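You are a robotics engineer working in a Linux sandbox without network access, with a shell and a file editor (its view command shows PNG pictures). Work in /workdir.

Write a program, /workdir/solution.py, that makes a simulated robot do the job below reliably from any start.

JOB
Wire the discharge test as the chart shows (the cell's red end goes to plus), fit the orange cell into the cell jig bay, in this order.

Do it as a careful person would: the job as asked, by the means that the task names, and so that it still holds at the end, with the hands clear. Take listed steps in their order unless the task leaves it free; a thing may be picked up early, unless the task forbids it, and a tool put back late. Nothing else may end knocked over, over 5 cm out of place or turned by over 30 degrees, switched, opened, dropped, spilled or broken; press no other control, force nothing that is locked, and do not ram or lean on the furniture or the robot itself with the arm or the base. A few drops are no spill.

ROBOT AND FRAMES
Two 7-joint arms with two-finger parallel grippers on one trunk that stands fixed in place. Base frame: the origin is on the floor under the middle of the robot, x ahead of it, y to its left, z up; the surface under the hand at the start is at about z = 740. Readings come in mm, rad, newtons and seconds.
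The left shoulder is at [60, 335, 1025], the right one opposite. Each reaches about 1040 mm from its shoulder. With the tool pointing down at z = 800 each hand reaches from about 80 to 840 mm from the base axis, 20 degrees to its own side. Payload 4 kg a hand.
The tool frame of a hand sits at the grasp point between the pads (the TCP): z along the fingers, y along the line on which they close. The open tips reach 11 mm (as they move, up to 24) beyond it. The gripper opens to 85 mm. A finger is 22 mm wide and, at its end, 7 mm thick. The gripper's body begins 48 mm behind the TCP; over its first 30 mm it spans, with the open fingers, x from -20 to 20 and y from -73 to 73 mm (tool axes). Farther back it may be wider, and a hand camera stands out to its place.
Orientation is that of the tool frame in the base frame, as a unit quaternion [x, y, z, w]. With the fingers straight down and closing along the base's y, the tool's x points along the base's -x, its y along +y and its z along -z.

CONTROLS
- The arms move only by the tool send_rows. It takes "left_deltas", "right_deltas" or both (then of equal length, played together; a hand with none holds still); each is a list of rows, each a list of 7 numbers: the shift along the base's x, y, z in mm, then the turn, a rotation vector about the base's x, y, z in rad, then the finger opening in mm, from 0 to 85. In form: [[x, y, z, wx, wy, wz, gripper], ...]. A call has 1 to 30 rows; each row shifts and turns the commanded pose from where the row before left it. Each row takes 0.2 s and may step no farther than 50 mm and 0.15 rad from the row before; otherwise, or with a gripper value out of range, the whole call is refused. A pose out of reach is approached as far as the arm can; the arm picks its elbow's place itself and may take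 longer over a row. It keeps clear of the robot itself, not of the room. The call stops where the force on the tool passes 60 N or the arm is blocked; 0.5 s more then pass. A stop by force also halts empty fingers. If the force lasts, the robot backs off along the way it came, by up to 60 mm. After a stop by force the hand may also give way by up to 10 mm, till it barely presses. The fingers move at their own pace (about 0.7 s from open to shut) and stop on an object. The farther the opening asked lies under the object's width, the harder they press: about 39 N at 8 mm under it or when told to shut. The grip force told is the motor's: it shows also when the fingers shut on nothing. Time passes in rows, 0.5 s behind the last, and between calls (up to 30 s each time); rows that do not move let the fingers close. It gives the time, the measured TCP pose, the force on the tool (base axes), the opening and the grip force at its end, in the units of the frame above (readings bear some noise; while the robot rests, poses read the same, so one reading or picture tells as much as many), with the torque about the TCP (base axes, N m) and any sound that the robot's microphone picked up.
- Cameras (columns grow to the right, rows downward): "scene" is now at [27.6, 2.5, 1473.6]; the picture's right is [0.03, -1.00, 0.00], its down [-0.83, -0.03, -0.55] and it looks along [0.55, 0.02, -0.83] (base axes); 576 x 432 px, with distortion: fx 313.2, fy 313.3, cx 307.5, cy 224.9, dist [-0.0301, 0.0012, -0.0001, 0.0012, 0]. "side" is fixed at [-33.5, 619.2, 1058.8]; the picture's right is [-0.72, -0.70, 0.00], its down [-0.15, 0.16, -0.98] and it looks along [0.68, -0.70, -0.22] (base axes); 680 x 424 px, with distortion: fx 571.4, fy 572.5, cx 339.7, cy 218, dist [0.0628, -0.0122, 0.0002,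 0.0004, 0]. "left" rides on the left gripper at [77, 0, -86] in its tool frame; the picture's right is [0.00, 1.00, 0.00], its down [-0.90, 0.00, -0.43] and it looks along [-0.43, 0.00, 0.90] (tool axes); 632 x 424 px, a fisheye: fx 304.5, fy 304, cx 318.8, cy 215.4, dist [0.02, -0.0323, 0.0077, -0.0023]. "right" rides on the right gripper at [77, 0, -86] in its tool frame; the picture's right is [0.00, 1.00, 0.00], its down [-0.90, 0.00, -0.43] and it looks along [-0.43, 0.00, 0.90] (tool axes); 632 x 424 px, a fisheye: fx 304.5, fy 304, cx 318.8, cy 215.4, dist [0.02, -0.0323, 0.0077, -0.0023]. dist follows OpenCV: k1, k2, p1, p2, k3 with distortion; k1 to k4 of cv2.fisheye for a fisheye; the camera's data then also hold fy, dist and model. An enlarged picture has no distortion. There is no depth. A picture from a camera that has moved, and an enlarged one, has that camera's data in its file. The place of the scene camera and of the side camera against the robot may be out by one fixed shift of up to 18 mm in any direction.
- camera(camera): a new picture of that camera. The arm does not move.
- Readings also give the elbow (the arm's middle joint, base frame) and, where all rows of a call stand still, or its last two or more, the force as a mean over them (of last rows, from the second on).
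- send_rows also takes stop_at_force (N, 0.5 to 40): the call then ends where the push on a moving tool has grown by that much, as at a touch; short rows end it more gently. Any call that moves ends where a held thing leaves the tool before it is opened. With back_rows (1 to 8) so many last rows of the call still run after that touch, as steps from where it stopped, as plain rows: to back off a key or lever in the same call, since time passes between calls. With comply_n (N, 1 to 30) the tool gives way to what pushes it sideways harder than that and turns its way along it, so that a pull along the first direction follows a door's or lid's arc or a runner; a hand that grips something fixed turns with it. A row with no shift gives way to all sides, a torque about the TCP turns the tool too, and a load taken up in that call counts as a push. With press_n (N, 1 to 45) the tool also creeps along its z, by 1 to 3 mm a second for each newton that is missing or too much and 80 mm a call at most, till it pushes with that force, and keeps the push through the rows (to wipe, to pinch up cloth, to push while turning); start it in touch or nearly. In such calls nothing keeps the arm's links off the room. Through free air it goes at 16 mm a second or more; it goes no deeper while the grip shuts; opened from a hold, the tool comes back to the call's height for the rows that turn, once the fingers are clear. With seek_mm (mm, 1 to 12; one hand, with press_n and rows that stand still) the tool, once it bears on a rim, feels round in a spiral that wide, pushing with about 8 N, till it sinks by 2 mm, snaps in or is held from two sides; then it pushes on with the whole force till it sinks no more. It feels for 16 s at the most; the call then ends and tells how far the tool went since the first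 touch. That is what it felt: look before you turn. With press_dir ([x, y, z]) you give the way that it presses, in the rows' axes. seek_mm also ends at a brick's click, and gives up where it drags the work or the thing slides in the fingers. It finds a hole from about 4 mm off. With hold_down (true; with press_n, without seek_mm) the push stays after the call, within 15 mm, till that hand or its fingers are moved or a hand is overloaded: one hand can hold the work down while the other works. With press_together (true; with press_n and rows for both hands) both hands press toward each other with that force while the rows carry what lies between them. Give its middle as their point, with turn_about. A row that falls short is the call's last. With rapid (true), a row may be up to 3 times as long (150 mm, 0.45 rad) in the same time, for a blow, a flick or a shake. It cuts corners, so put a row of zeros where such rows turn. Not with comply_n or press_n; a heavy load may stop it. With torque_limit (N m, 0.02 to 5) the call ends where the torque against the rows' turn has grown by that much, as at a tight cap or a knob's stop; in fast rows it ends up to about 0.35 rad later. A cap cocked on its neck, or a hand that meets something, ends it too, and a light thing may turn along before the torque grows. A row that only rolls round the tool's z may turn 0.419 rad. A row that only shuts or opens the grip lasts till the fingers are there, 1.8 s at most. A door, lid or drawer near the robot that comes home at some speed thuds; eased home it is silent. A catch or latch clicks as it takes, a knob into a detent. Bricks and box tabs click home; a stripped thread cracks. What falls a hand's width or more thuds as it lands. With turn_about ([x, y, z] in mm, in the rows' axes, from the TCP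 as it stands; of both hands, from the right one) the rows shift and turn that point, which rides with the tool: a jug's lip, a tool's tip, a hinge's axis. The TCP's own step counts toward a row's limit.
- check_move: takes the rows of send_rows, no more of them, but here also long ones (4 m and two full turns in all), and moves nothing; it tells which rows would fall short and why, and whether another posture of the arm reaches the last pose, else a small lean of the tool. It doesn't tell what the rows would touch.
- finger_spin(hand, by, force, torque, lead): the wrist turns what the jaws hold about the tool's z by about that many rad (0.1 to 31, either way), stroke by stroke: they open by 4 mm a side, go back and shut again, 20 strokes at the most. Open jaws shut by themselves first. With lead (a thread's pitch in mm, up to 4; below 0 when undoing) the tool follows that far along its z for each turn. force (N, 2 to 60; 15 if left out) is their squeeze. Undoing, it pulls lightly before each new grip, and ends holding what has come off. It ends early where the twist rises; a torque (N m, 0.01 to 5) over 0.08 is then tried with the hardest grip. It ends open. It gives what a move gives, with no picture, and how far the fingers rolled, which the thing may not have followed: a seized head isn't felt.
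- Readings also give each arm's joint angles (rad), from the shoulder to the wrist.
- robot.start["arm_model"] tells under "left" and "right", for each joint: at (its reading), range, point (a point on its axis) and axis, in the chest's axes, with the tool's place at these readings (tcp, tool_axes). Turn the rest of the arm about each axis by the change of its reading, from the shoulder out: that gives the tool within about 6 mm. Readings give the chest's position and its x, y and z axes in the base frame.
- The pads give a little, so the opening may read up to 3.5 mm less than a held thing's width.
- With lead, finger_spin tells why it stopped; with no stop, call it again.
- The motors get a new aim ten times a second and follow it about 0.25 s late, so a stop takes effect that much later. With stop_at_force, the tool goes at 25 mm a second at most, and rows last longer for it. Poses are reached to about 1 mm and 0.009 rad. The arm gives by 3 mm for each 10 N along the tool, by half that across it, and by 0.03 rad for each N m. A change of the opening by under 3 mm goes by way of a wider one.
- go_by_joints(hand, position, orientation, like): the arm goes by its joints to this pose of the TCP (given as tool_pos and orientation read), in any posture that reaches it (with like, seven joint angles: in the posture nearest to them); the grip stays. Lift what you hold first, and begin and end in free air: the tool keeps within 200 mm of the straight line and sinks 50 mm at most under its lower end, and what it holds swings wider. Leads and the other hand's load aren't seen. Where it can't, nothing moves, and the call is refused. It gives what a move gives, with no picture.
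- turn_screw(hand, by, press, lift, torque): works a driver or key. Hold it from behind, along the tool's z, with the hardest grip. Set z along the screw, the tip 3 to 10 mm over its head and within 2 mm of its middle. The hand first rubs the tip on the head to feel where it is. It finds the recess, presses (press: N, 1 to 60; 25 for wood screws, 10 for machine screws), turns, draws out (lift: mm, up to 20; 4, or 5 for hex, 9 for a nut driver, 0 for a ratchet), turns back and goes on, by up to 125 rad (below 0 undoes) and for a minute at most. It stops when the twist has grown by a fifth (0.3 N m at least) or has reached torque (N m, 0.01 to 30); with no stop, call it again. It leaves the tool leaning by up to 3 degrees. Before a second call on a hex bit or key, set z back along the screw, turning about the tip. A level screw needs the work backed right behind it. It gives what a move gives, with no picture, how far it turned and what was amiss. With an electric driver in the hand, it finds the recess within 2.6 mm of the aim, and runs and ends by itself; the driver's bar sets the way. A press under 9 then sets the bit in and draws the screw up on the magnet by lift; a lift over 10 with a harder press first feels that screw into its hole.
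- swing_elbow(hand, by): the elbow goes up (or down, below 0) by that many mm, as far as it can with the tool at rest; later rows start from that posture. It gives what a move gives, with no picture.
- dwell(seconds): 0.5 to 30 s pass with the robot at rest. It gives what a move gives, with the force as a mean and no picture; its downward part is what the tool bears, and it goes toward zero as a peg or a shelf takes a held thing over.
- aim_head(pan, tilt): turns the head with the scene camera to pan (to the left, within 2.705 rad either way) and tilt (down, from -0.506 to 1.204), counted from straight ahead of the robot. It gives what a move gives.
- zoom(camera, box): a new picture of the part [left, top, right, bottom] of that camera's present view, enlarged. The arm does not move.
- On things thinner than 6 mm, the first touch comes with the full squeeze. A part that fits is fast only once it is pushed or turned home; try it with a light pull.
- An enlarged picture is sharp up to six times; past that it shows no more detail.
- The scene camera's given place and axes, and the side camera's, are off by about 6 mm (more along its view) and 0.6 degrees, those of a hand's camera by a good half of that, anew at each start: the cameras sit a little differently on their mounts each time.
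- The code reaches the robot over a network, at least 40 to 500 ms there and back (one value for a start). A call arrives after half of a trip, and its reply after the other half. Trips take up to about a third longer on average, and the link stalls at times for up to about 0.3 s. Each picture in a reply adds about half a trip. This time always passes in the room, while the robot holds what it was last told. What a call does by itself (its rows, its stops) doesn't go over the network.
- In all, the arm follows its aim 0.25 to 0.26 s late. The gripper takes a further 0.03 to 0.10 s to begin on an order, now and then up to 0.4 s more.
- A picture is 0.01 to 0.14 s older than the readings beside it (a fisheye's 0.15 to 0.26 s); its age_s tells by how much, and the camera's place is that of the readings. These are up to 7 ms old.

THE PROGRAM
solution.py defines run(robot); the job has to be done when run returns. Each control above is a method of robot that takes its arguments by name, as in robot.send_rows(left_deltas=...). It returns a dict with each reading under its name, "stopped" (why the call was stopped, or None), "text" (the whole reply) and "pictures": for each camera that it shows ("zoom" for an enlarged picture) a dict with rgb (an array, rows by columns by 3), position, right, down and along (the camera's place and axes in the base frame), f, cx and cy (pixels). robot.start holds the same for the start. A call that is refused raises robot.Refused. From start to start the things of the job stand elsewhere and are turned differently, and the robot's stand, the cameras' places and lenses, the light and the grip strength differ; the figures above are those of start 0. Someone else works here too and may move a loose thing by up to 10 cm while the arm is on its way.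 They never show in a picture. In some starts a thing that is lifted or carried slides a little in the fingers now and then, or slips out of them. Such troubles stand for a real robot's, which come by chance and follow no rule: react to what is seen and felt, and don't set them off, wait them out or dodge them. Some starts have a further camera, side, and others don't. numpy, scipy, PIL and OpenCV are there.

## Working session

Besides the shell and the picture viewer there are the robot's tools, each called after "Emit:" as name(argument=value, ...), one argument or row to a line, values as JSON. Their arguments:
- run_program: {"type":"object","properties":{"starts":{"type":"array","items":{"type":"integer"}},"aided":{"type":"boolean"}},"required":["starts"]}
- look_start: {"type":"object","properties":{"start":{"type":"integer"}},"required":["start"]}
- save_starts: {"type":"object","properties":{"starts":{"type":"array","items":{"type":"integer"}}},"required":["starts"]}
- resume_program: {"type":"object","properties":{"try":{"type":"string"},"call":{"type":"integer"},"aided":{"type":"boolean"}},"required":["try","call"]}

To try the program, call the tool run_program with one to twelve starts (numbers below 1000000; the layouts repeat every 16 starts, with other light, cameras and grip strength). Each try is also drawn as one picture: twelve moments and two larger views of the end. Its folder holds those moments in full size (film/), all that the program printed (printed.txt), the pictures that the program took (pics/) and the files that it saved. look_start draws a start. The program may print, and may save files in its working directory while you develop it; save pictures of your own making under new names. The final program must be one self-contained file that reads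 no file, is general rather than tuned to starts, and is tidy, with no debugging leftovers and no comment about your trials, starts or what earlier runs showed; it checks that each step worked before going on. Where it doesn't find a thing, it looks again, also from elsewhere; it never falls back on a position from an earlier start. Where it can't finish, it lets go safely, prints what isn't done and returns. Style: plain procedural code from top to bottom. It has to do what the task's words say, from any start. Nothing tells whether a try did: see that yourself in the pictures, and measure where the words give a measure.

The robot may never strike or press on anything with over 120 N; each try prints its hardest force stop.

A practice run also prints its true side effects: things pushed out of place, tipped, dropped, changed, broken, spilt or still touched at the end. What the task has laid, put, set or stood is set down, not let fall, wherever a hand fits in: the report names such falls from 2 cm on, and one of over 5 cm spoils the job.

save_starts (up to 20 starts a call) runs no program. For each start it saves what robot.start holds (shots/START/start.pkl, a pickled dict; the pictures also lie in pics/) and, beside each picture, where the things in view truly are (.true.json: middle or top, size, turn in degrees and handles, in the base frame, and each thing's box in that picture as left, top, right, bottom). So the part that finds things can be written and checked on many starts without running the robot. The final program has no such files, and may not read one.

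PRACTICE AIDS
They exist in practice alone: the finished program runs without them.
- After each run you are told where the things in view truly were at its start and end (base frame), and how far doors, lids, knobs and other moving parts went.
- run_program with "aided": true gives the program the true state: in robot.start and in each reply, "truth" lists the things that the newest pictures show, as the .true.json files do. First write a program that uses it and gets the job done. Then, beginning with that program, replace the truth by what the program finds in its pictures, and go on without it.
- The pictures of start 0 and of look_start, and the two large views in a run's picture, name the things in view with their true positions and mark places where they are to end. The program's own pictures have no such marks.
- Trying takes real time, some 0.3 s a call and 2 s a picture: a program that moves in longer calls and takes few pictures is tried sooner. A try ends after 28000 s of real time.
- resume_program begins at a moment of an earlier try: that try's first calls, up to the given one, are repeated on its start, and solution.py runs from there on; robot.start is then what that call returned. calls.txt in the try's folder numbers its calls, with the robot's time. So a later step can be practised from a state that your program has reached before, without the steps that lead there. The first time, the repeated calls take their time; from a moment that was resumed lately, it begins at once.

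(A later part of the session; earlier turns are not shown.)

View /workdir/v/a.png

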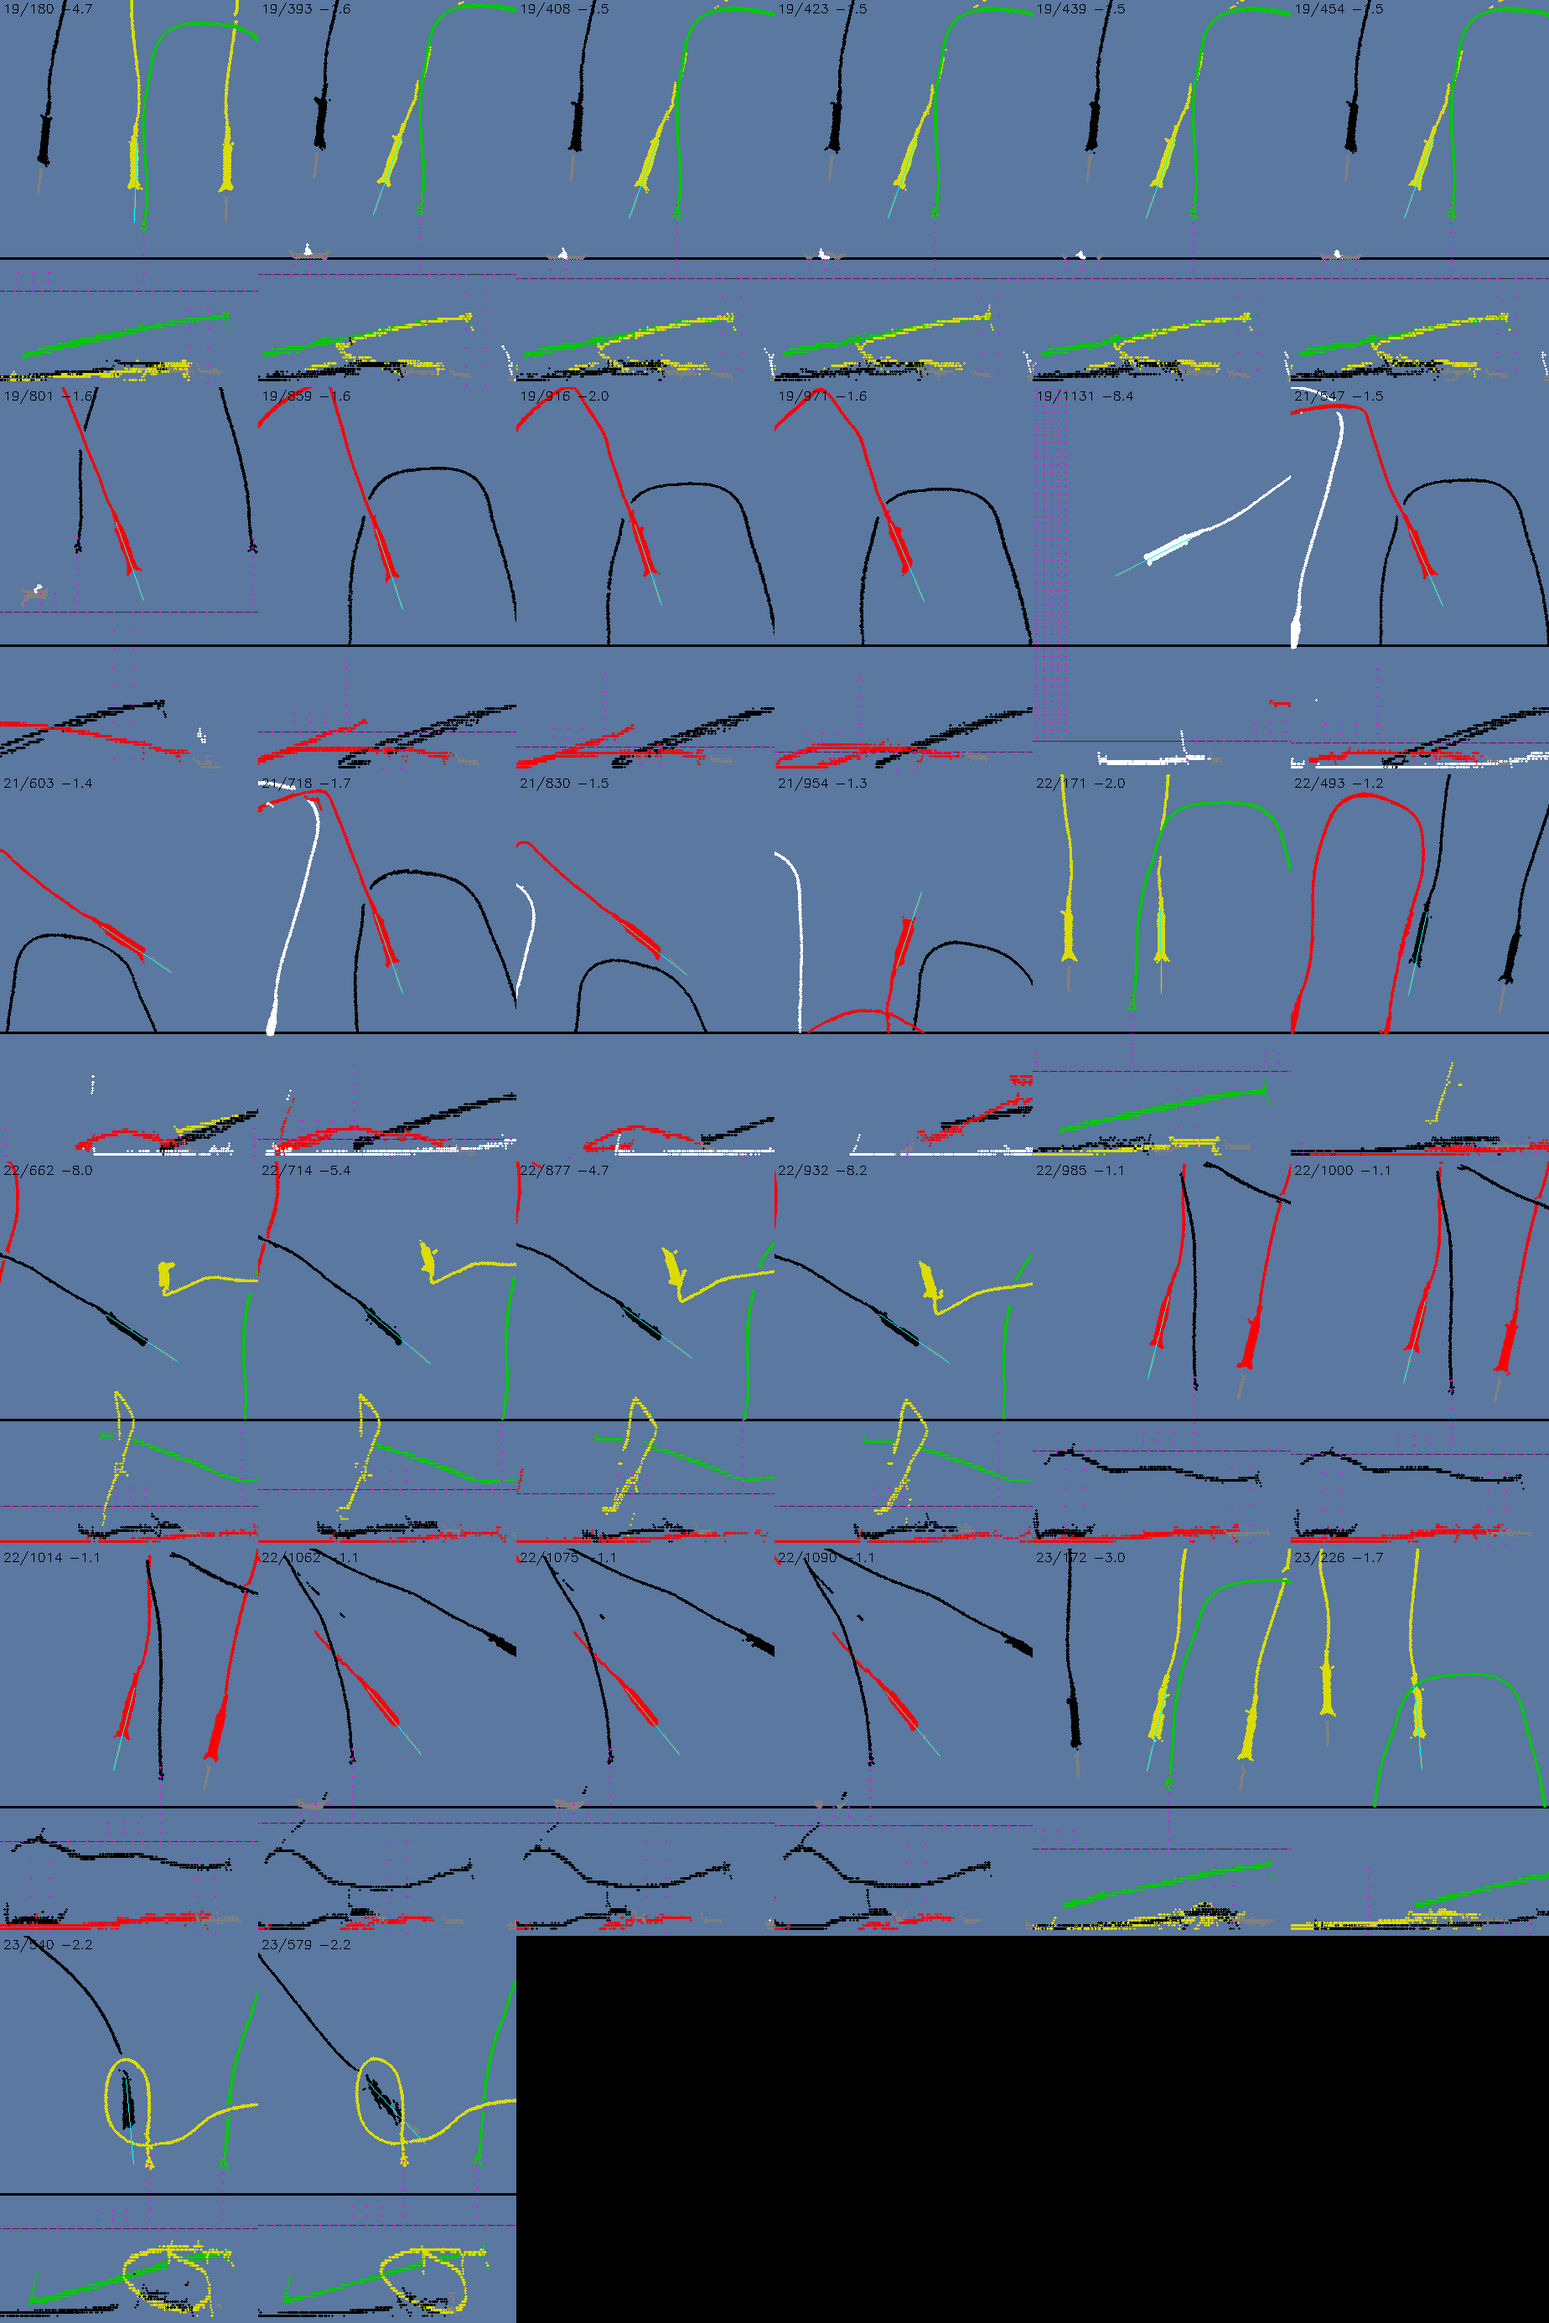

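```bash
cd /workdir && wc -l src/*.py && cat src/10_head.py src/20_motion.py
```

```text
   65 src/10_head.py
  133 src/20_motion.py
   60 src/30_camera.py
  151 src/40_survey.py
  315 src/50_leads.py
  121 src/60_grasps.py
  155 src/70_wiring.py
  153 src/80_cell.py
   22 src/90_run.py
   61 src/dev.py
 1236 total
"""Wire the four-wire discharge test as its chart shows, then fit the orange cell.

All work is planned in the bench frame. Its origin lies on the bench under the middle of the
cell jig's front, x points into the instruments, y to the left and z up. Lengths are in mm,
angles in degrees. A tool pose is a place, a yaw about z and a forward lean of the fingers.
"""
import itertools

import cv2
import numpy as np
from scipy import ndimage, optimize, sparse, spatial
from scipy.spatial.transform import Rotation

# The instruments: each socket's y and whether its ring is red, each box's y span and height.
SOCKETS = {"V-": (160, False), "V+": (120, True), "S-": (60, False), "S+": (20, True),
           "F-": (-20, False), "F+": (-60, True), "IN": (-115, False), "OUT": (-155, False),
           "L+": (-210, True), "L-": (-250, False)}
SOCKET_Z = 36.0
SOCKET_RING = 17.0
BOXES = [(95, 185, 90), (-85, 85, 64), (-175, -95, 63), (-275, -185, 100)]
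BOX_DEPTH = 100.0

# The chart: each lead's left and right socket.
CHART = {"green": ("V-", "S-"), "yellow": ("V+", "S+"), "black": ("F-", "IN"),
         "red": ("F+", "L+"), "white": ("OUT", "L-")}

# A plug, measured along its axis from the middle of its square body.
PLUG_HALF = np.array([15.0, 6.0, 6.0])
PIN_TIP = 31.0
SEATED_GAP = 3.5
CABLE_BALL = 3.0
MASK_SWELL = {"green": 0.1, "yellow": 0.4, "black": -0.3, "red": 0.4, "white": 0.2}

# The cell, and where its middle lies in the jig's bay.
CELL_LENGTH = 70.0
CELL_RADIUS = 10.5
BAY = np.array([40.7, 0.0, 77.0])

# The robot.
HANDS = ("left", "right")
SIDE = {"left": 1, "right": -1}
WORK_Y = {"left": 50, "right": -130}
CAMERA_IN_TOOL = np.array([77.0, 0.0, -86.0])
CAMERA_AXES = np.array([[0.0, 1.0, 0.0], [-0.903, 0.0, -0.43], [-0.43, 0.0, 0.903]]).T
POSTURE = [-0.4, 0.95, -1.25, 1.6, 0.95, 1.35, 2.15]
FINGER_MARK = np.array([11.0, 0.0, 21.0])
# How far the fingertips reach beyond the tool point, by opening.
TIP_REACH = np.array([(12, 24.6), (30, 23.7), (50, 21.2), (70, 16.4), (85, 11.0)]).T
# By height over the fingertips: how far the hand stands out beside its opening, ahead and behind.
HAND_SHAPE = np.array([(0, 7, 11, 11), (8, 7, 11, 11), (9, 12, 11, 11), (36, 12, 11, 11), (38, 17, 20, 20),
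                       (44, 31, 20, 20), (51, 34, 20, 20), (84, 58, 20, 20), (87, 60, 40, 100)]).T
WRIST_SPAN = (-62.0, 178.0)
GENTLE = 5.0
PLUG_LEAN = 8.0
CARRY_Z = 90.0
BENCH_HEIGHT = 740.0
TRAVEL_Z = 150.0
UP = np.array([0.0, 0.0, 1.0])
AHEAD = np.array([1.0, 0.0, 0.0])
CORNERS = np.array(list(itertools.product((-1, 1), repeat=3)))


class Trouble(Exception):
    """The job cannot go on."""


# ---------------------------------------------------------------- moving

def turn(axis, degrees):
    return Rotation.from_euler(axis, degrees, degrees=True).as_matrix()


def heading(yaw):
    return np.array([np.cos(np.radians(yaw)), np.sin(np.radians(yaw)), 0.0])


def tool_axes(yaw, lean):
    return turn("z", yaw) @ turn("y", 180.0 - lean)


def wrist_yaw(hand, yaw):
    """The same yaw within the span that this hand's wrist can turn through."""
    return SIDE[hand] * ((SIDE[hand] * yaw + 85.0) % 360.0 - 85.0)


def tool_frame(job, hand):
    """The measured place and axes of the tool in the bench frame."""
    origin, axes = job["bench"][hand]
    reading = job["reading"]
    place = axes.T @ (np.array(reading[hand + "_tool_pos"], float) - origin)
    return place, axes.T @ Rotation.from_quat(reading[hand + "_orientation"]).as_matrix()


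def tool_pose(job, hand):
    place, axes = tool_frame(job, hand)
    yaw = np.degrees(np.arctan2(-axes[0, 1], axes[1, 1]))
    lean = np.degrees(np.arctan2(axes[:, 2] @ heading(yaw), -axes[2, 2]))
    return place, wrist_yaw(hand, yaw), lean


def grip_width(job, hand):
    return job["reading"][hand + "_grip_width"]


def send(job, hand, steps, **options):
    """Play steps (shift and turn in the bench frame); tell whether they ran to their end."""
    axes = job["bench"][hand][1]
    rows = [[*map(float, axes @ s[:3]), *map(float, axes @ s[3:]), float(job["opening"][hand])]
            for s in np.array(steps, float)]
    for first in range(0, len(rows), 30):
        reply = job["robot"].send_rows(**{hand + "_deltas": rows[first:first + 30]}, **options)
        job["reading"] = reply
        if reply["stopped"]:
            return False
    return True


def rest(job, hand, rows=2, **options):
    return send(job, hand, np.zeros((rows, 6)), **options)


def set_grip(job, hand, opening):
    job["opening"][hand] = opening
    rest(job, hand, 1)


def path_steps(job, hand, place, yaw, lean, step):
    """Steps along a straight line from the measured pose to the given one."""
    start, axes = tool_frame(job, hand)
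    _, yaw0, lean0 = tool_pose(job, hand)
    yaw = wrist_yaw(hand, yaw)
    angle = np.hypot(yaw - yaw0, lean - lean0)
    count = int(max(1, np.ceil(np.linalg.norm(place - start) / step), np.ceil(angle / 6.5)))
    steps = []
    for share in np.arange(1, count + 1) / count:
        following = tool_axes(yaw0 + share * (yaw - yaw0), lean0 + share * (lean - lean0))
        steps.append([*(place - start) / count,
                      *Rotation.from_matrix(following @ axes.T).as_rotvec()])
        axes = following
    return steps


def move(job, hand, place, yaw=None, lean=None, step=40.0, within=None, still=0, **options):
    """Go to a pose and tell whether it was reached; with `within`, correct till it is that near."""
    _, yaw0, lean0 = tool_pose(job, hand)
    pose = np.array(place, float), yaw0 if yaw is None else yaw, lean0 if lean is None else lean
    for _ in range(4 if within else 2):
        steps = path_steps(job, hand, *pose, step) + [[0.0] * 6] * still
        if not send(job, hand, steps, **options):
            return False
        miss = np.linalg.norm(tool_frame(job, hand)[0] - pose[0])
        if miss < (within or 8.0):
            break
    return miss < 8.0 and abs(tool_pose(job, hand)[1] - wrist_yaw(hand, pose[1])) < 4


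def shift(job, hand, by, **options):
    return move(job, hand, tool_frame(job, hand)[0] + by, **options)


def rise(job, hand, z, **options):
    """Go straight up, unless the tool is that high already."""
    missing = z - tool_frame(job, hand)[0][2]
    return missing < 4 or shift(job, hand, missing * UP, **options)


def press(job, hand, way, force, rows=6, **options):
    direction = [float(c) for c in job["bench"][hand][1] @ way]
    return rest(job, hand, rows, press_n=force, press_dir=direction, **options)


def park(job, hand):
    """Take the hand up and to its own side, out of the way of the other."""
    origin, axes = job["bench"][hand]
    place = axes.T @ ([460.0, SIDE[hand] * 370.0, BENCH_HEIGHT + 290.0] - origin)
    if np.linalg.norm(tool_frame(job, hand)[0] - place) > 15:
        rise(job, hand, TRAVEL_Z)
        move(job, hand, place, 0.0, 0.0, step=48.0)


def mend_posture(job, hand):
    """Keep the elbow up and outward, where the arm has room in all its joints."""
    joints = job["reading"][hand + "_joint angles"]
    if joints[1] > 0.4 and -1.9 < joints[2] < -0.7 and abs(joints[4]) < 2:
        return
    rise(job, hand, TRAVEL_Z + 100)
    try:
        job["reading"] = job["robot"].go_by_joints(
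            hand=hand, position=[430.0, SIDE[hand] * 200.0, BENCH_HEIGHT + 290.0],
            orientation=[0.0, 1.0, 0.0, 0.0], like=POSTURE)
    except job["robot"].Refused as refusal:
        print(f"The {hand} arm keeps its posture: {refusal}")


def take_over(job, hand):
    park(job, "left" if hand == "right" else "right")
    mend_posture(job, hand)
```

```bash
cd /workdir && cat src/60_grasps.py src/70_wiring.py
```

```text
# ---------------------------------------------------------------- choosing where to take hold

def hand_room(balls, tips, yaw, lean, opening):
    """The least distance from the balls to a hand in this pose, with all between its fingers.

    Cables give way to the hand's flanks, so they only count against the fingertips' path.
    """
    x, y, z = ((balls[:, :3] - tips) @ tool_axes(yaw, lean)).T
    height = np.where(balls[:, 3] < CABLE_BALL, 0.0, balls[:, 3] - z)
    beside, ahead, behind = (np.interp(height, HAND_SHAPE[0], row) for row in HAND_SHAPE[1:])
    beyond = np.array([np.abs(y) - opening / 2 - beside, np.maximum(-x - ahead, x - behind), z])
    distance = np.linalg.norm(np.maximum(beyond, 0), axis=0) + np.minimum(beyond.max(0), 0)
    return np.min(distance - balls[:, 3], initial=np.inf)


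def within_wrist(hand, yaw):
    return WRIST_SPAN[0] <= SIDE[hand] * wrist_yaw(hand, yaw) <= WRIST_SPAN[1]


def levelled(plug):
    """The plug's pose, set flat on the bench where it is that within what the pictures can tell."""
    if plug[2] < 8 and -3 < plug[4] < 4.5:
        return np.r_[plug[:2], PLUG_HALF[2], plug[3], 0.0, plug[5]]
    return plug


def surroundings(plug, colour, cloud):
    """The balls that are not the plug's own: those of solid things, and those of cables."""
    others = []
    for shade, balls in cloud.items():
        x, y, z = ((balls[:, :3] - plug[:3]) @ plug_axes(plug)).T
        body = (shade in (colour, "metal")) & (np.abs(y) < 7) & (x > -80) & (x < 20) & (z < 14)
        pin = (shade != "fixed") & (np.abs(y) < 4) & (x > 13) & (x < 36) & (z < 14)
        balls = balls.copy()
        balls[(z < -2) & (balls[:, 3] < CABLE_BALL), 2] = 2.0
        others.append(balls[~body & ~pin])
    others = np.concatenate(others)
    return others[others[:, 3] >= CABLE_BALL], others[others[:, 3] < CABLE_BALL]


def plug_grasp(hand, plug, colour, cloud):
    """The roomiest grasp of a plug's body: its score, the hand's pose, and the ways in and out.

    Where cables hang over the plug, the fingers come down behind it and slide forward under them,
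    and the plug is drawn back before it is lifted.
    """
    if not within_wrist(hand, plug[3]) or abs(plug[4]) > 22 or abs(plug[5]) > 28:
        return -np.inf, None, None, None
    solids, cables = surroundings(plug, colour, cloud)
    low = cables[cables[:, 2] < plug[2] + 9]
    x, y, z = ((np.concatenate([solids, cables])[:, :3] - plug[:3]) @ plug_axes(plug)).T
    over = x[(np.abs(y) < 10) & (z > 1)]
    back = -plug_axes(np.r_[plug[:4], min(plug[4], 0.0), 0.0])[:, 0]
    options = []
    for slide, opening, behind, sink in itertools.product(range(0, 61, 10), (20.0, 17.0), (4.0, 8.0), (2.0, 0.3)):
        tips, rest_of_pose = along_plug(plug, -behind) - sink * UP, (plug[3], PLUG_LEAN + plug[4], opening)
        draws = [d for d in range(slide, slide + 31, 10) if np.sum((over > -d) & (over < 33 - d)) < 3]
        draw = draws[0] if draws else slide
        entry = slide * back + 5 * UP * (slide > 0)
        hard = min(hand_room(solids, tips + d * back + 5 * UP * (d > 0), *rest_of_pose)
                   for d in range(0, draw + 1, 10))
        soft = min(hand_room(cables, tips + entry, *rest_of_pose), hand_room(low, tips, *rest_of_pose))
        score = (min(hard, max(soft, soft / 4), 2.0) - 0.012 * draw - 1.5 * (not draws)
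                 - 0.15 * (20 - opening) - 0.05 * (behind - 4) - 0.1 * (2 - sink))
        options.append((score, (tips, *rest_of_pose), entry, draw * back + 6 * UP))
    return max(options, key=lambda option: option[0])


def cable_course(balls, end):
    """Along the cable from a plug at `end`: each point's way from it, place and heading toward it."""
    balls = balls[np.unique(np.round(balls[:, :3] / 2.5), axis=0, return_index=True)[1]]
    gaps = spatial.distance.squareform(spatial.distance.pdist(balls[:, :3] * [1, 1, 2.5]))
    first = np.linalg.norm(balls[:, :3] - end, axis=1).argmin()
    ways = sparse.csgraph.dijkstra(np.where(gaps < 20, gaps, 0), indices=first)
    course = []
    for k in np.flatnonzero((ways > 38) & (ways < 120) & (balls[:, 3] < CABLE_BALL)):
        near = (gaps[k] < 10) & (np.abs(ways - ways[k]) < 14)
        middle = balls[near, :3].mean(0)
        _, spreads, directions = np.linalg.svd(balls[near, :2] - middle[:2])
        if near.sum() >= 5 and spreads[1] < 0.25 * spreads[0]:
            toward = -directions[0] * np.sign((balls[near, :2] - middle[:2]) @ directions[0] @ ways[near])
            course.append((ways[near].mean(), middle, np.degrees(np.arctan2(toward[1], toward[0]))))
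    return course


def cable_grasp(hand, end, colour, cloud):
    """The roomiest pinch of the cable behind a plug: room, (tips, yaw, lean, opening), way, heading."""
    own = cloud[colour]
    foreign = np.concatenate([balls for shade, balls in cloud.items() if shade not in (colour, "metal")])
    options = [(-np.inf, None, 0.0, 0.0)]
    for way, place, toward in cable_course(own, end) if len(own) else []:
        beside = np.abs((own[:, :3] - place) @ heading(toward + 90)) > 4.5
        yaw = toward if within_wrist(hand, toward) else toward + 180
        grasp = place - UP * min(5.0, place[2] + 1.0), yaw, 0.0, 12.0
        room = hand_room(np.concatenate([foreign, own[beside]]), *grasp)
        options.append((min(room, 3.0) - 0.02 * (way - 38) - 0.03 * place[2], grasp, way, toward))
    return max(options, key=lambda option: option[0])


def clear_spot(job, hand, colour, socket, end):
    """The freest place, and a heading that the cable will keep, for a plug that now lies at `end`."""
    outward = 1 if socket == CHART[colour][0] else -1
    mate = CHART[colour][outward > 0]
    anchored = mate in job["wired"]
    best = np.array([-75.0, SOCKETS[mate][0] + 100 * outward if anchored else end[1], PLUG_HALF[2]])
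    _, cloud = survey(job, hand, best - 20 * AHEAD)
    own = cloud[colour]
    balls = np.concatenate([own[(own[:, 3] > 4) & (np.linalg.norm(own[:, :3] - end, axis=1) > 25)]]
                           + [balls for shade, balls in cloud.items() if shade not in (colour, "metal")])
    options = []
    for x, y in itertools.product(range(-60, 16, 10), range(-36, 37, 6) if anchored else range(-66, 67, 6)):
        spot = best + [x, y, 0]
        yaw = -0.5 * outward * spot[0] * anchored
        along, across, _ = np.abs((balls[:, :3] - spot) @ turn("z", yaw)).T
        room = (np.hypot(np.maximum(along - 25, 0), across) - balls[:, 3]).min()
        inward = not anchored and y * outward < -20
        stale = np.linalg.norm(spot - end) < 15
        options.append((min(room, 22.0) - 0.05 * np.hypot(x, y) - 6.0 * (stale or inward), spot, yaw))
    return max(options, key=lambda option: option[0])[1:]


# ---------------------------------------------------------------- wiring

def take(job, hand, tips, yaw, lean, opening):
    """Come down along the fingers and shut them: the width held, or 0 where the way was barred."""
    way = tool_axes(yaw, lean)[:, 2]
    place = tips - way * np.interp(opening, *TIP_REACH)
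    job["opening"][hand] = opening
    rise(job, hand, TRAVEL_Z)
    if not (move(job, hand, place - way * (TRAVEL_Z - place[2]), yaw, lean)
            and move(job, hand, place - way * 55, yaw, lean)
            and move(job, hand, place - way * 10, yaw, lean, step=5.0, within=0.6, stop_at_force=GENTLE)):
        return 0.0
    move(job, hand, place, yaw, lean, step=2.0, stop_at_force=GENTLE)
    if np.linalg.norm(tool_frame(job, hand)[0] - place) > 3.0:
        return 0.0
    set_grip(job, hand, 0.0)
    rest(job, hand, 1)
    return grip_width(job, hand)


def let_go(job, hand, opening):
    """Open the fingers and draw them up and away."""
    set_grip(job, hand, opening)
    place, axes = tool_frame(job, hand)
    shift(job, hand, -axes[:, 2] * max(110.0 - place[2], 20.0), step=15.0)


def set_down(job, hand, z, opening):
    """Lower what the hand holds till the tool is at z or it touches, and let go."""
    shift(job, hand, (z - tool_frame(job, hand)[0][2]) * UP, step=5.0, stop_at_force=GENTLE)
    let_go(job, hand, opening)


def holds_plug(job, hand):
    return 10.8 < grip_width(job, hand) < 12.9


def push_home(job, hand, home):
    """Push the held plug ahead, feeling for the hole if need be; tell whether it went in."""
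    for force, step in [(GENTLE, 2.0), (15.0, 1.5)]:
        move(job, hand, home + 10 * AHEAD, step=step, stop_at_force=force)
        if "snap" in job["reading"]["text"]:
            return True
    if holds_plug(job, hand) and tool_frame(job, hand)[0][0] < home[0] - 1.5:
        press(job, hand, AHEAD, 18, rows=3, seek_mm=6)
    return "snap" in job["reading"]["text"] or abs(tool_frame(job, hand)[0][0] - home[0]) < 1.5


def plug_in(job, hand, plug, grasp, socket):
    """Carry a plug to its socket and seat it, or else put it back; tell whether it is seated."""
    take(job, hand, *grasp)
    if not holds_plug(job, hand):
        let_go(job, hand, grasp[3])
        return False
    origin, axes = tool_frame(job, hand)
    _, yaw, lean = tool_pose(job, hand)
    level = lean - plug[4]
    home = seated_pose(socket)[:3] - tool_axes(0.0, level) @ ((plug[:3] - origin) @ axes * [1, 0, 1])
    ready = home - 30 * AHEAD
    route = [([*origin[:2], CARRY_Z], yaw, lean), ([min(origin[0], ready[0]), origin[1], CARRY_Z], yaw, lean),
             ([*ready[:2], CARRY_Z], 0.0, level), (ready, 0.0, level)]
    for done, pose in enumerate(route):
        if not move(job, hand, *pose, step=5.0, stop_at_force=8.0) or not holds_plug(job, hand):
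            break
    else:
        move(job, hand, ready, 0.0, level, within=0.5)
        if push_home(job, hand, home):
            let_go(job, hand, 21.0)
            return True
        done = len(route)
    if grip_width(job, hand) > 3:
        for pose in reversed(route[:done]):
            move(job, hand, *pose, step=15.0)
        set_down(job, hand, origin[2], grasp[3])
    else:
        let_go(job, hand, grasp[3])
    return False


def reseat(job, hand, socket, gap):
    """Push home a plug that stands out of its socket, or else lay it on the bench."""
    plug = seated_pose(socket)[:3] - gap * AHEAD
    if take(job, hand, plug - 6 * AHEAD - 2 * UP, 0.0, PLUG_LEAN, 24.0) < 10:
        let_go(job, hand, 24.0)
    elif push_home(job, hand, tool_frame(job, hand)[0] + gap * AHEAD):
        let_go(job, hand, 21.0)
    else:
        shift(job, hand, -45 * AHEAD, step=5.0)
        set_down(job, hand, 29.0, 20.0)


def move_end(job, hand, grasp, way, toward, spot):
    """Draw a plug out by its cable and lay it on the spot, pointing at the instruments."""
    if not 0.4 < take(job, hand, *grasp) < 6.0:
        let_go(job, hand, grasp[3])
        return False
    yaw = SIDE[hand] * np.clip(SIDE[hand] * wrist_yaw(hand, grasp[1] - toward), *WRIST_SPAN)
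    start = tool_frame(job, hand)[0]
    high = min(way + 95.0, 140.0)
    drawn = start - 25 * heading(toward)
    end = np.r_[spot[:2], 34.0] - way * AHEAD
    for place, turned in [([*drawn[:2], start[2] + 45], grasp[1]), ([*drawn[:2], high], grasp[1]),
                          ([end[0] + 10 + way / 2, end[1], high], yaw), (end, yaw)]:
        move(job, hand, place, turned, 0.0, step=5.0, stop_at_force=GENTLE)
    held = grip_width(job, hand) > 0.4
    set_down(job, hand, end[2], grasp[3])
    return held


def work_on_end(job, hand, colour, end, socket, mishaps):
    """Plug a loose end in, or bring it into the clear first; tell whether that went well."""
    views, cloud = survey(job, hand, end - 12 * AHEAD)
    plugs = [levelled(p) for p in find_plugs(views, colour) if np.linalg.norm(p[:3] - end) < 20]
    room, grasp = plug_grasp(hand, plugs[0], colour, cloud) if plugs else (-np.inf, None)
    if room > (-1.0, 1.0, np.inf)[mishaps % 3]:
        return plug_in(job, hand, plugs[0], grasp, socket)
    pinch_room, *pinch = cable_grasp(hand, plugs[0][:3] if plugs else end, colour, cloud)
    if pinch_room > max(min(room, -1.5), -2.0 - mishaps):
        return move_end(job, hand, *pinch, clear_spot(job, hand, colour, socket, end))
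    return room > -2.0 - mishaps and plug_in(job, hand, plugs[0], grasp, socket)


def wire_lead(job, colour):
    """Work on a lead till both its plugs are seen seated; tell whether they were so already."""
    hand = "left" if SOCKETS[CHART[colour][0]][0] > 0 else "right"
    take_over(job, hand)
    mishaps = 0
    for attempt in range(11):
        gaps = inspect_sockets(job, hand, colour)
        free = [socket for socket in CHART[colour] if socket not in job["wired"]]
        if not free or attempt == 10:
            return attempt == 0
        proud = [socket for socket in free if gaps[socket] is not None]
        if proud:
            reseat(job, hand, proud[0], gaps[proud[0]])
            continue
        ends = loose_ends(job, hand, colour, len(free))
        if not ends:
            return False
        # The end with the longer way goes first, as that draws the cable clear of the other.
        pairs = sorted(zip(ends, free), key=lambda pair: -abs(pair[0][1] - SOCKETS[pair[1]][0]))
        end, socket = pairs[attempt // 4 % len(pairs)]
        mishaps = 0 if work_on_end(job, hand, colour, end, socket, mishaps) else mishaps + 1
        mend_posture(job, hand)


def wire_all(job):
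    """Go over the leads till one whole round finds nothing left to do."""
    for _ in range(4):
        if all([wire_lead(job, colour) for colour in CHART]):
            return
    if len(job["wired"]) < len(SOCKETS):
        raise Trouble("not every plug could be seated")
```

```bash
cd /workdir && cat src/50_leads.py
```

```text
# ---------------------------------------------------------------- seeing the leads

def disc(size):
    return cv2.getStructuringElement(cv2.MORPH_ELLIPSE, (int(size) | 1,) * 2)


def morph(mask, operation, size):
    return cv2.morphologyEx(mask.astype(np.uint8), operation, disc(size)) > 0


def signed_distance(mask):
    """Each pixel's distance from the mask's edge, above 0 inside."""
    inside, outside = (cv2.distanceTransform(m.astype(np.uint8), cv2.DIST_L2, 5) for m in (mask, ~mask))
    return np.where(mask, inside - 0.5, 0.5 - outside)


def pixel_grid(view):
    rows, columns = view["rgb"].shape[:2]
    return np.stack(np.meshgrid(np.arange(columns), np.arange(rows)), -1)


def tones(view, reference):
    """How much warmer, greener and lighter than the reference colour each pixel is."""
    smooth = cv2.GaussianBlur(view["rgb"].astype(np.float32), (0, 0), 0.7)
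    red, green, blue = np.log((smooth + 1) / (reference + 1)).transpose(2, 0, 1)
    return red - blue, green - (red + blue) / 2, green


def colour_masks(warm, green, light, millimetre):
    grey = (warm > 0.22) & (warm < 0.7) & (np.abs(green + 0.03) < 0.12)
    bright = morph(grey & (light > 0.3), cv2.MORPH_OPEN, max(2.2 * millimetre, 3))
    white = grey & (light > -0.4) & morph(bright, cv2.MORPH_DILATE, 4 * millimetre)
    return {"green": (green > 0.27) & (green > 0.6 * warm),
            "yellow": (warm > 0.8) & (green > 0.15 * warm) & (green < 0.6 * warm),
            "red": (warm > 0.7) & (green < -0.3),
            "black": grey & (light < -0.45),
            "white": white,
            "metal": grey & (light >= -0.45) & ~white}


def seated_pose(socket):
    return np.r_[socket_place(socket) - PLUG_HALF[0] * AHEAD, 0.0, 0.0, 0.0]


def hull_mask(shape, pixels):
    mask = np.zeros(shape, np.uint8)
    cv2.fillConvexPoly(mask, cv2.convexHull(np.round(pixels).astype(np.int32)), 1)
    return mask > 0


def stock_mask(warm, green, light, millimetre):
    """The pink foam and the pink tray, with all that stands on them."""
    pink = (warm > 0.4) & (warm < 1.0) & (green < -0.17) & (green > -0.4) & (light > -0.5)
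    patches, count = ndimage.label(morph(pink, cv2.MORPH_OPEN, max(2.5 * millimetre, 3)))
    stock = np.zeros(pink.shape, bool)
    for patch in np.flatnonzero(np.bincount(patches.ravel())[1:] > 250 * millimetre ** 2):
        stock |= hull_mask(pink.shape, np.argwhere(patches == patch + 1)[:, ::-1])
    return morph(stock, cv2.MORPH_DILATE, 3 * millimetre)


def label(view, tone, wired=()):
    """Add to a view of the bench where it shows each colour, and where it cannot tell."""
    pixels = pixel_grid(view)
    shape = pixels.shape[:2]
    in_tool = rays(view, pixels) @ view["axes"] @ CAMERA_AXES.T
    block = [(x, y, z) for *sides, top in BOXES for x in (-0.5, BOX_DEPTH) for y in sides for z in (0, top)]
    open_bench = (~hull_mask(shape, project(view, block)) & (at_height(view, pixels, 0.0)[..., 0] < BOX_DEPTH)
                  & (-in_tool[..., 0] < 0.64 * in_tool[..., 2]))
    millimetre = view["f"] / view["place"][2]
    warm, green, light = tones(view, tone)
    bare = (np.abs(warm) < 0.16) & (np.abs(green) < 0.1) & (light > -0.7) & open_bench
    spread = morph(bare, cv2.MORPH_OPEN, 7 * millimetre).astype(np.float32)
    around = [cv2.blur(image, (int(50 * millimetre),) * 2) for image in (spread * light, spread)]
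    light = light - around[0] / (around[1] + 0.02)
    stock = stock_mask(warm, green, light, millimetre) & open_bench
    seen = open_bench & ~stock & (hull_mask(shape, cv2.findNonZero(spread)) if spread.any() else False)
    for socket in wired:
        seen &= ~hull_mask(shape, project(view, plug_points(seated_pose(socket), CORNERS * (PLUG_HALF + 1))))
    masks = {c: morph(m & seen, cv2.MORPH_OPEN, 3)
             for c, m in colour_masks(warm, green, light, millimetre).items()}
    anything = morph(sum(masks.values()) > 0, cv2.MORPH_CLOSE, 5)
    view["depths"] = {"stock": signed_distance(stock)}
    view["hidden"] = {"stock": (~open_bench).astype(np.float32)}
    for colour, mask in masks.items():
        mask = mask | (morph(mask, cv2.MORPH_CLOSE, 7 * millimetre) & anything)
        view["depths"][colour] = signed_distance(mask)
        view["hidden"][colour] = (~seen | (anything & ~mask)).astype(np.float32)
    return view


def look_down(job, hand, camera_place, target, radius, wired=()):
    view = look_from(job, hand, np.array(camera_place, float), 0.0, 0.0, target, radius)
    return label(view, job["tone"][hand], wired)


def inside(view, colour, points):
    """How deep (mm) the points' rays pass through this colour, and whether the view can tell."""
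    pixels = project(view, points)
    scale = ((points - view["place"]) @ view["axes"][:, 2]) / view["f"]
    return (sample(view["depths"][colour], pixels) * scale,
            sample(view["hidden"][colour], pixels, outside=1.0) < 0.5)


def lead_points(views, colour):
    """Balls (x, y, z, radius) along the middle of all that has this colour, by parallax."""
    levels = np.arange(2.0, 15.0 if colour == "metal" else 90.0, 1.5)
    balls = []
    for view in views:
        depths = view["depths"][colour]
        ridge = (depths >= cv2.dilate(depths, disc(3)) - 0.2) & (depths > 1.4)
        pixels = np.argwhere(ridge)[:, ::-1]
        pixels = pixels[np.unique(pixels // 2, axis=0, return_index=True)[1]]
        points = np.stack([at_height(view, pixels, z) for z in levels], 1)
        radius = inside(view, colour, points)[0]
        cost = 0.004 * levels + 0.5 * np.maximum(radius - levels - 1, 0)
        witnesses = np.zeros(cost.shape)
        for other in views:
            if other is not view:
                depth, told = inside(other, colour, points)
                cost += np.where(told, np.clip(radius - depth, 0, 4), 1.3)
                witnesses += told & (depth > 0.4 * radius)
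                cost += 3.0 * (told & (depth < -0.7))
        cost[witnesses <= (levels > 45)] = 9.0
        row = np.arange(len(pixels))
        best = cost.argmin(1)
        balls.append(np.c_[points[row, best], radius[row, best]][cost[row, best] < 3.0])
    balls = np.concatenate(balls)
    company = spatial.cKDTree(balls[:, :3]).query_ball_point(balls[:, :3], 4.0, return_length=True)
    return balls[(company >= 4) & (balls[:, 3] > 1.1)]


def plug_axes(pose):
    """A plug's pose is the middle of its body, its heading, its nose's rise and its roll."""
    return Rotation.from_euler("ZYX", pose[3:6] * [1, -1, 1], degrees=True).as_matrix()


def plug_points(pose, local):
    return pose[:3] + np.asarray(local, float) @ plug_axes(pose).T


def along_plug(pose, distances):
    return pose[:3] + np.multiply.outer(distances, plug_axes(pose)[:, 0])


def outline(view, pose, corners):
    """Points of the plug's own frame along the outline that these corners have in the view."""
    ring = corners[spatial.ConvexHull(project(view, plug_points(pose, corners))).vertices]
    marks = np.array([a + share * (b - a) for a, b in zip(ring, np.roll(ring, 1, 0))
                      for share in np.linspace(0.15, 0.85, 6 if a[0] != b[0] else 3)])
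    return marks[(marks[:, 0] > -14) | (np.abs(marks[:, 1:]).min(1) > 3.5)]


def plug_marks(view, colour, pose):
    """Points to test in a view: round the top face, round the whole body, beside sleeve and pin."""
    corners = CORNERS * (PLUG_HALF - 0.4)
    top = corners[np.argsort(plug_points(pose, corners)[:, 2])[4:]]
    marks = []
    for ring in (outline(view, pose, top), outline(view, pose, corners)):
        clear = [inside(view, colour, plug_points(pose, ring * grown))[1]
                 for grown in ([0.9, 0.75, 1.0], [1.1, 1.3, 1.0])]
        marks.append(ring[clear[0] & clear[1]])
    across = np.cross(AHEAD, (pose[:3] - view["place"]) @ plug_axes(pose))
    across /= np.linalg.norm(across)
    for shade, places, radius in [(colour, [-22, -24, -26, -28], 2.2), ("metal", [22, 24, 26, 28], 1.7)]:
        pairs = np.outer(places, AHEAD) + np.multiply.outer([-radius, radius], across)[:, None]
        depth, told = inside(view, shade, plug_points(pose, pairs))
        marks.append(pairs[:, told.all(0) & (np.abs(depth.mean(0)) < 1.4)])
    return marks


def plug_misses(view, colour, pose, marks):
    """The top face must show the colour and nothing beyond the body may; its sides can do either."""
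    axes = plug_axes(pose)
    top, body, sleeve, pin = (inside(view, shade, pose[:3] + m @ axes.T)[0]
                              for shade, m in zip([colour] * 3 + ["metal"], marks))
    swell = MASK_SWELL[colour]
    return np.concatenate([np.minimum(top - swell, 0), np.maximum(body - swell, 0),
                           sleeve[0] - sleeve[1], pin[0] - pin[1]])


def settle(misses, guess, nudges, softness):
    """A few short, robust Gauss-Newton steps on misses that are read from pictures."""
    for _ in range(3):
        miss = misses(guess)
        slopes = np.array([misses(guess + n) - misses(guess - n) for n in np.diag(nudges)]).T / 2
        weighted = slopes.T / (1 + (miss / softness) ** 2)
        step = np.linalg.solve(weighted @ slopes + 0.01 * np.eye(len(nudges)), -weighted @ miss)
        guess = guess + nudges * step / max(1.0, np.abs(step).max() / 6)
    return guess


def fit_plug(views, colour, pose):
    """Fit a plug to the colour's outlines: its pose and the share of test points that agree."""
    def misses(guess):
        return np.concatenate([plug_misses(v, colour, guess, m) for v, m in zip(views, marks)]
                              + [[(guess[2] - PLUG_HALF[2]) / 6, guess[4] / 14, guess[5] / 8]])

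    for softness in (1.5, 0.8, 0.5):
        marks = [plug_marks(view, colour, pose) for view in views]
        if sum(len(m[0]) for m in marks) < 7 * len(views):
            return pose, 0.0
        pose = settle(misses, pose, np.array([0.3, 0.3, 0.3, 1.0, 1.5, 2.0]), softness)
    return pose, np.mean(np.abs(misses(pose)[:-3]) < 0.9)


def plug_pattern(yaw):
    """Weights on a 1 mm grid: above 0 where a plug shows its colour from above, below 0 around."""
    x, y = np.mgrid[-34:35, -34:35]
    along, across = (np.stack([x, y, 0 * x], -1) @ turn("z", yaw))[..., :2].transpose(2, 0, 1)
    across = np.abs(across)
    parts = [(0.42, -14, 14, 0, 5), (0.13, -31, -16, 0, 1.6), (-0.17, -14, 14, 8.5, 11.5),
             (-0.13, -29, -21, 5, 8), (-0.15, 18, 27, 0, 6)]
    pattern = np.zeros(x.shape, np.float32)
    for weight, rear, front, near, far in parts:
        part = (along >= rear) & (along <= front) & (across >= near) & (across <= far)
        pattern += weight * part / part.sum()
    return pattern


def plug_seeds(views, colour):
    """Rough poses, with their scores, at which the views together show a plug's pattern."""
    grid = np.stack(np.meshgrid(np.arange(-280.0, 90), np.arange(-420.0, 380), [8.0], indexing="ij"), -1)[:, :, 0]
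    votes, voters = np.zeros((2, *grid.shape[:2]), np.float32)
    for view in views:
        depth, told = inside(view, colour, grid)
        votes += np.clip(depth + 0.5, -1, 1) * told
        voters += told
    shown = (votes / np.maximum(voters, 1.2)).astype(np.float32)
    yaws = np.arange(-180.0, 180.0, 12.0)
    scores = np.array([cv2.filter2D(shown, -1, plug_pattern(yaw), borderType=cv2.BORDER_CONSTANT)
                       for yaw in yaws])
    best = scores.max(0)
    peaks = np.argwhere((best == ndimage.maximum_filter(best, 15)) & (best > 0.6))
    seeds = [(best[i, j], np.r_[grid[i, j, :2], PLUG_HALF[2], yaws[scores[:, i, j].argmax()], 0.0, 0.0])
             for i, j in peaks]
    return sorted(seeds, key=lambda seed: -seed[0])[:5]


def find_plugs(views, colour):
    """The poses of the loose plugs of this colour, the plainest first."""
    plugs = []
    for score, seed in plug_seeds(views, colour):
        pose, share = fit_plug(views, colour, seed)
        if (share > 0.7 and score + share > 1.4 and np.abs(pose[4:]).max() < 50 and 2 < pose[2] < 26
                and all(np.linalg.norm(other[:3] - pose[:3]) > 11 for other in plugs)):
            plugs.append(pose)
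    return plugs


def socket_gap(view, colour, socket):
    """How far a plug of this colour stands out of the socket; None where it holds no such plug."""
    body, shoulder, neck = (np.array(list(itertools.product(along, across, [PLUG_HALF[2]]))) for along, across in
                            [(range(-26, -6, 2), (-3, 0, 3)), ((-28.5, -27.5), (-4.5, 4.5)), ((-31.5, -30.5), (-5, 5))])
    fits = []
    for gap, side in itertools.product(np.arange(-2.0, 13.0, 0.5), (-1.4, -0.7, 0.0, 0.7, 1.4)):
        (filled, told), (before, _), (behind, _) = (
            inside(view, colour, socket_place(socket) + [-gap, side, 0] + part) for part in (body, shoulder, neck))
        if told.mean() > 0.4 and np.mean(filled[told] > 0) > 0.85:
            fits.append((np.clip(before, -1.5, 1.5).mean() - np.clip(behind, -1.5, 1.5).mean(), gap))
    return max(fits)[1] if fits and max(fits)[0] > 0.3 else None


def inspect_sockets(job, hand, colour):
    """Look at a lead's sockets from above, note which are wired, and give their gaps."""
    left, right = (SOCKETS[socket][0] for socket in CHART[colour])
    middle = (left + right) / 2
    view = look_down(job, hand, [-3, middle, 256], [-25, middle, SOCKET_Z], (left - right) / 2 + 25)
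    gaps = {socket: socket_gap(view, colour, socket) for socket in CHART[colour]}
    job["wired"] -= set(gaps)
    job["wired"] |= {socket for socket, gap in gaps.items() if gap is not None and gap < SEATED_GAP}
    return gaps


def loose_ends(job, hand, colour, count):
    """Rough poses of up to this many loose plugs of a lead, from left to right."""
    home = np.mean([SOCKETS[socket][0] for socket in CHART[colour]])
    ends, views = [], []
    for x, y in [(-110, home), (-150, home + 130), (-150, home - 130)]:
        views.append(look_down(job, hand, [x, y, 310], [-110, y, 0], 190, job["wired"]))
        for _, seed in plug_seeds(views[-1:], colour):
            if all(np.linalg.norm(seed[:3] - end[:3]) > 14 for end in ends):
                ends.append(seed)
        if len(ends) >= count:
            break
    if not ends:
        balls = lead_points(views, colour)
        ends = [np.r_[ball[:3], 0, 0, 0] for ball in balls[np.argsort(-balls[:, 3])[:1]]]
    return sorted(ends[:count], key=lambda end: -end[1])


def fixed_points(views, centre, wired):
    """Balls that stand for the instruments, the wired plugs, the foam and the tray."""
    points = []
    for right, left, top in BOXES:
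        points += [(0, y, z, 3) for y in range(right, left + 1, 5) for z in range(0, top + 1, 5)]
        points += [(x, y, top, 3) for x in range(0, 101, 10) for y in range(right, left + 1, 10)]
        points += [(x, y, z, 3) for x in range(0, 101, 10) for y in (right, left) for z in range(0, top, 10)]
        points += [(x, (right + left) / 2 + y, 1, 3) for x in (-10, -5) for y in (-8, 0, 8)]
    points += [(-x, SOCKETS[socket][0], SOCKET_Z, 6.5 if x < 30 else 3) for socket in wired for x in range(5, 45, 5)]
    grid = np.array(list(itertools.product(range(-120, 121, 4), range(-120, 121, 4), (4, 12, 20))))
    grid = grid + centre * [1, 1, 0]
    depth, told = np.array([inside(view, "stock", grid) for view in views]).transpose(1, 0, 2)
    stock = grid[((depth > 3) | (told == 0)).all(0) & (told.sum(0) > 0)]
    return np.concatenate([points, np.c_[stock, np.full(len(stock), 3.0)]])


def survey(job, hand, centre):
    """Three close views of a place, and by colour the balls of all that lies there."""
    views = [look_down(job, hand, [min(centre[0] + x, -50), centre[1] + y, 235], centre, 88, job["wired"])
             for x, y in [(-75, 0), (10, 60), (10, -60)]]
    cloud = {colour: lead_points(views, colour) for colour in (*CHART, "metal")}
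    cloud["fixed"] = fixed_points(views, centre, job["wired"])
    return views, cloud
```

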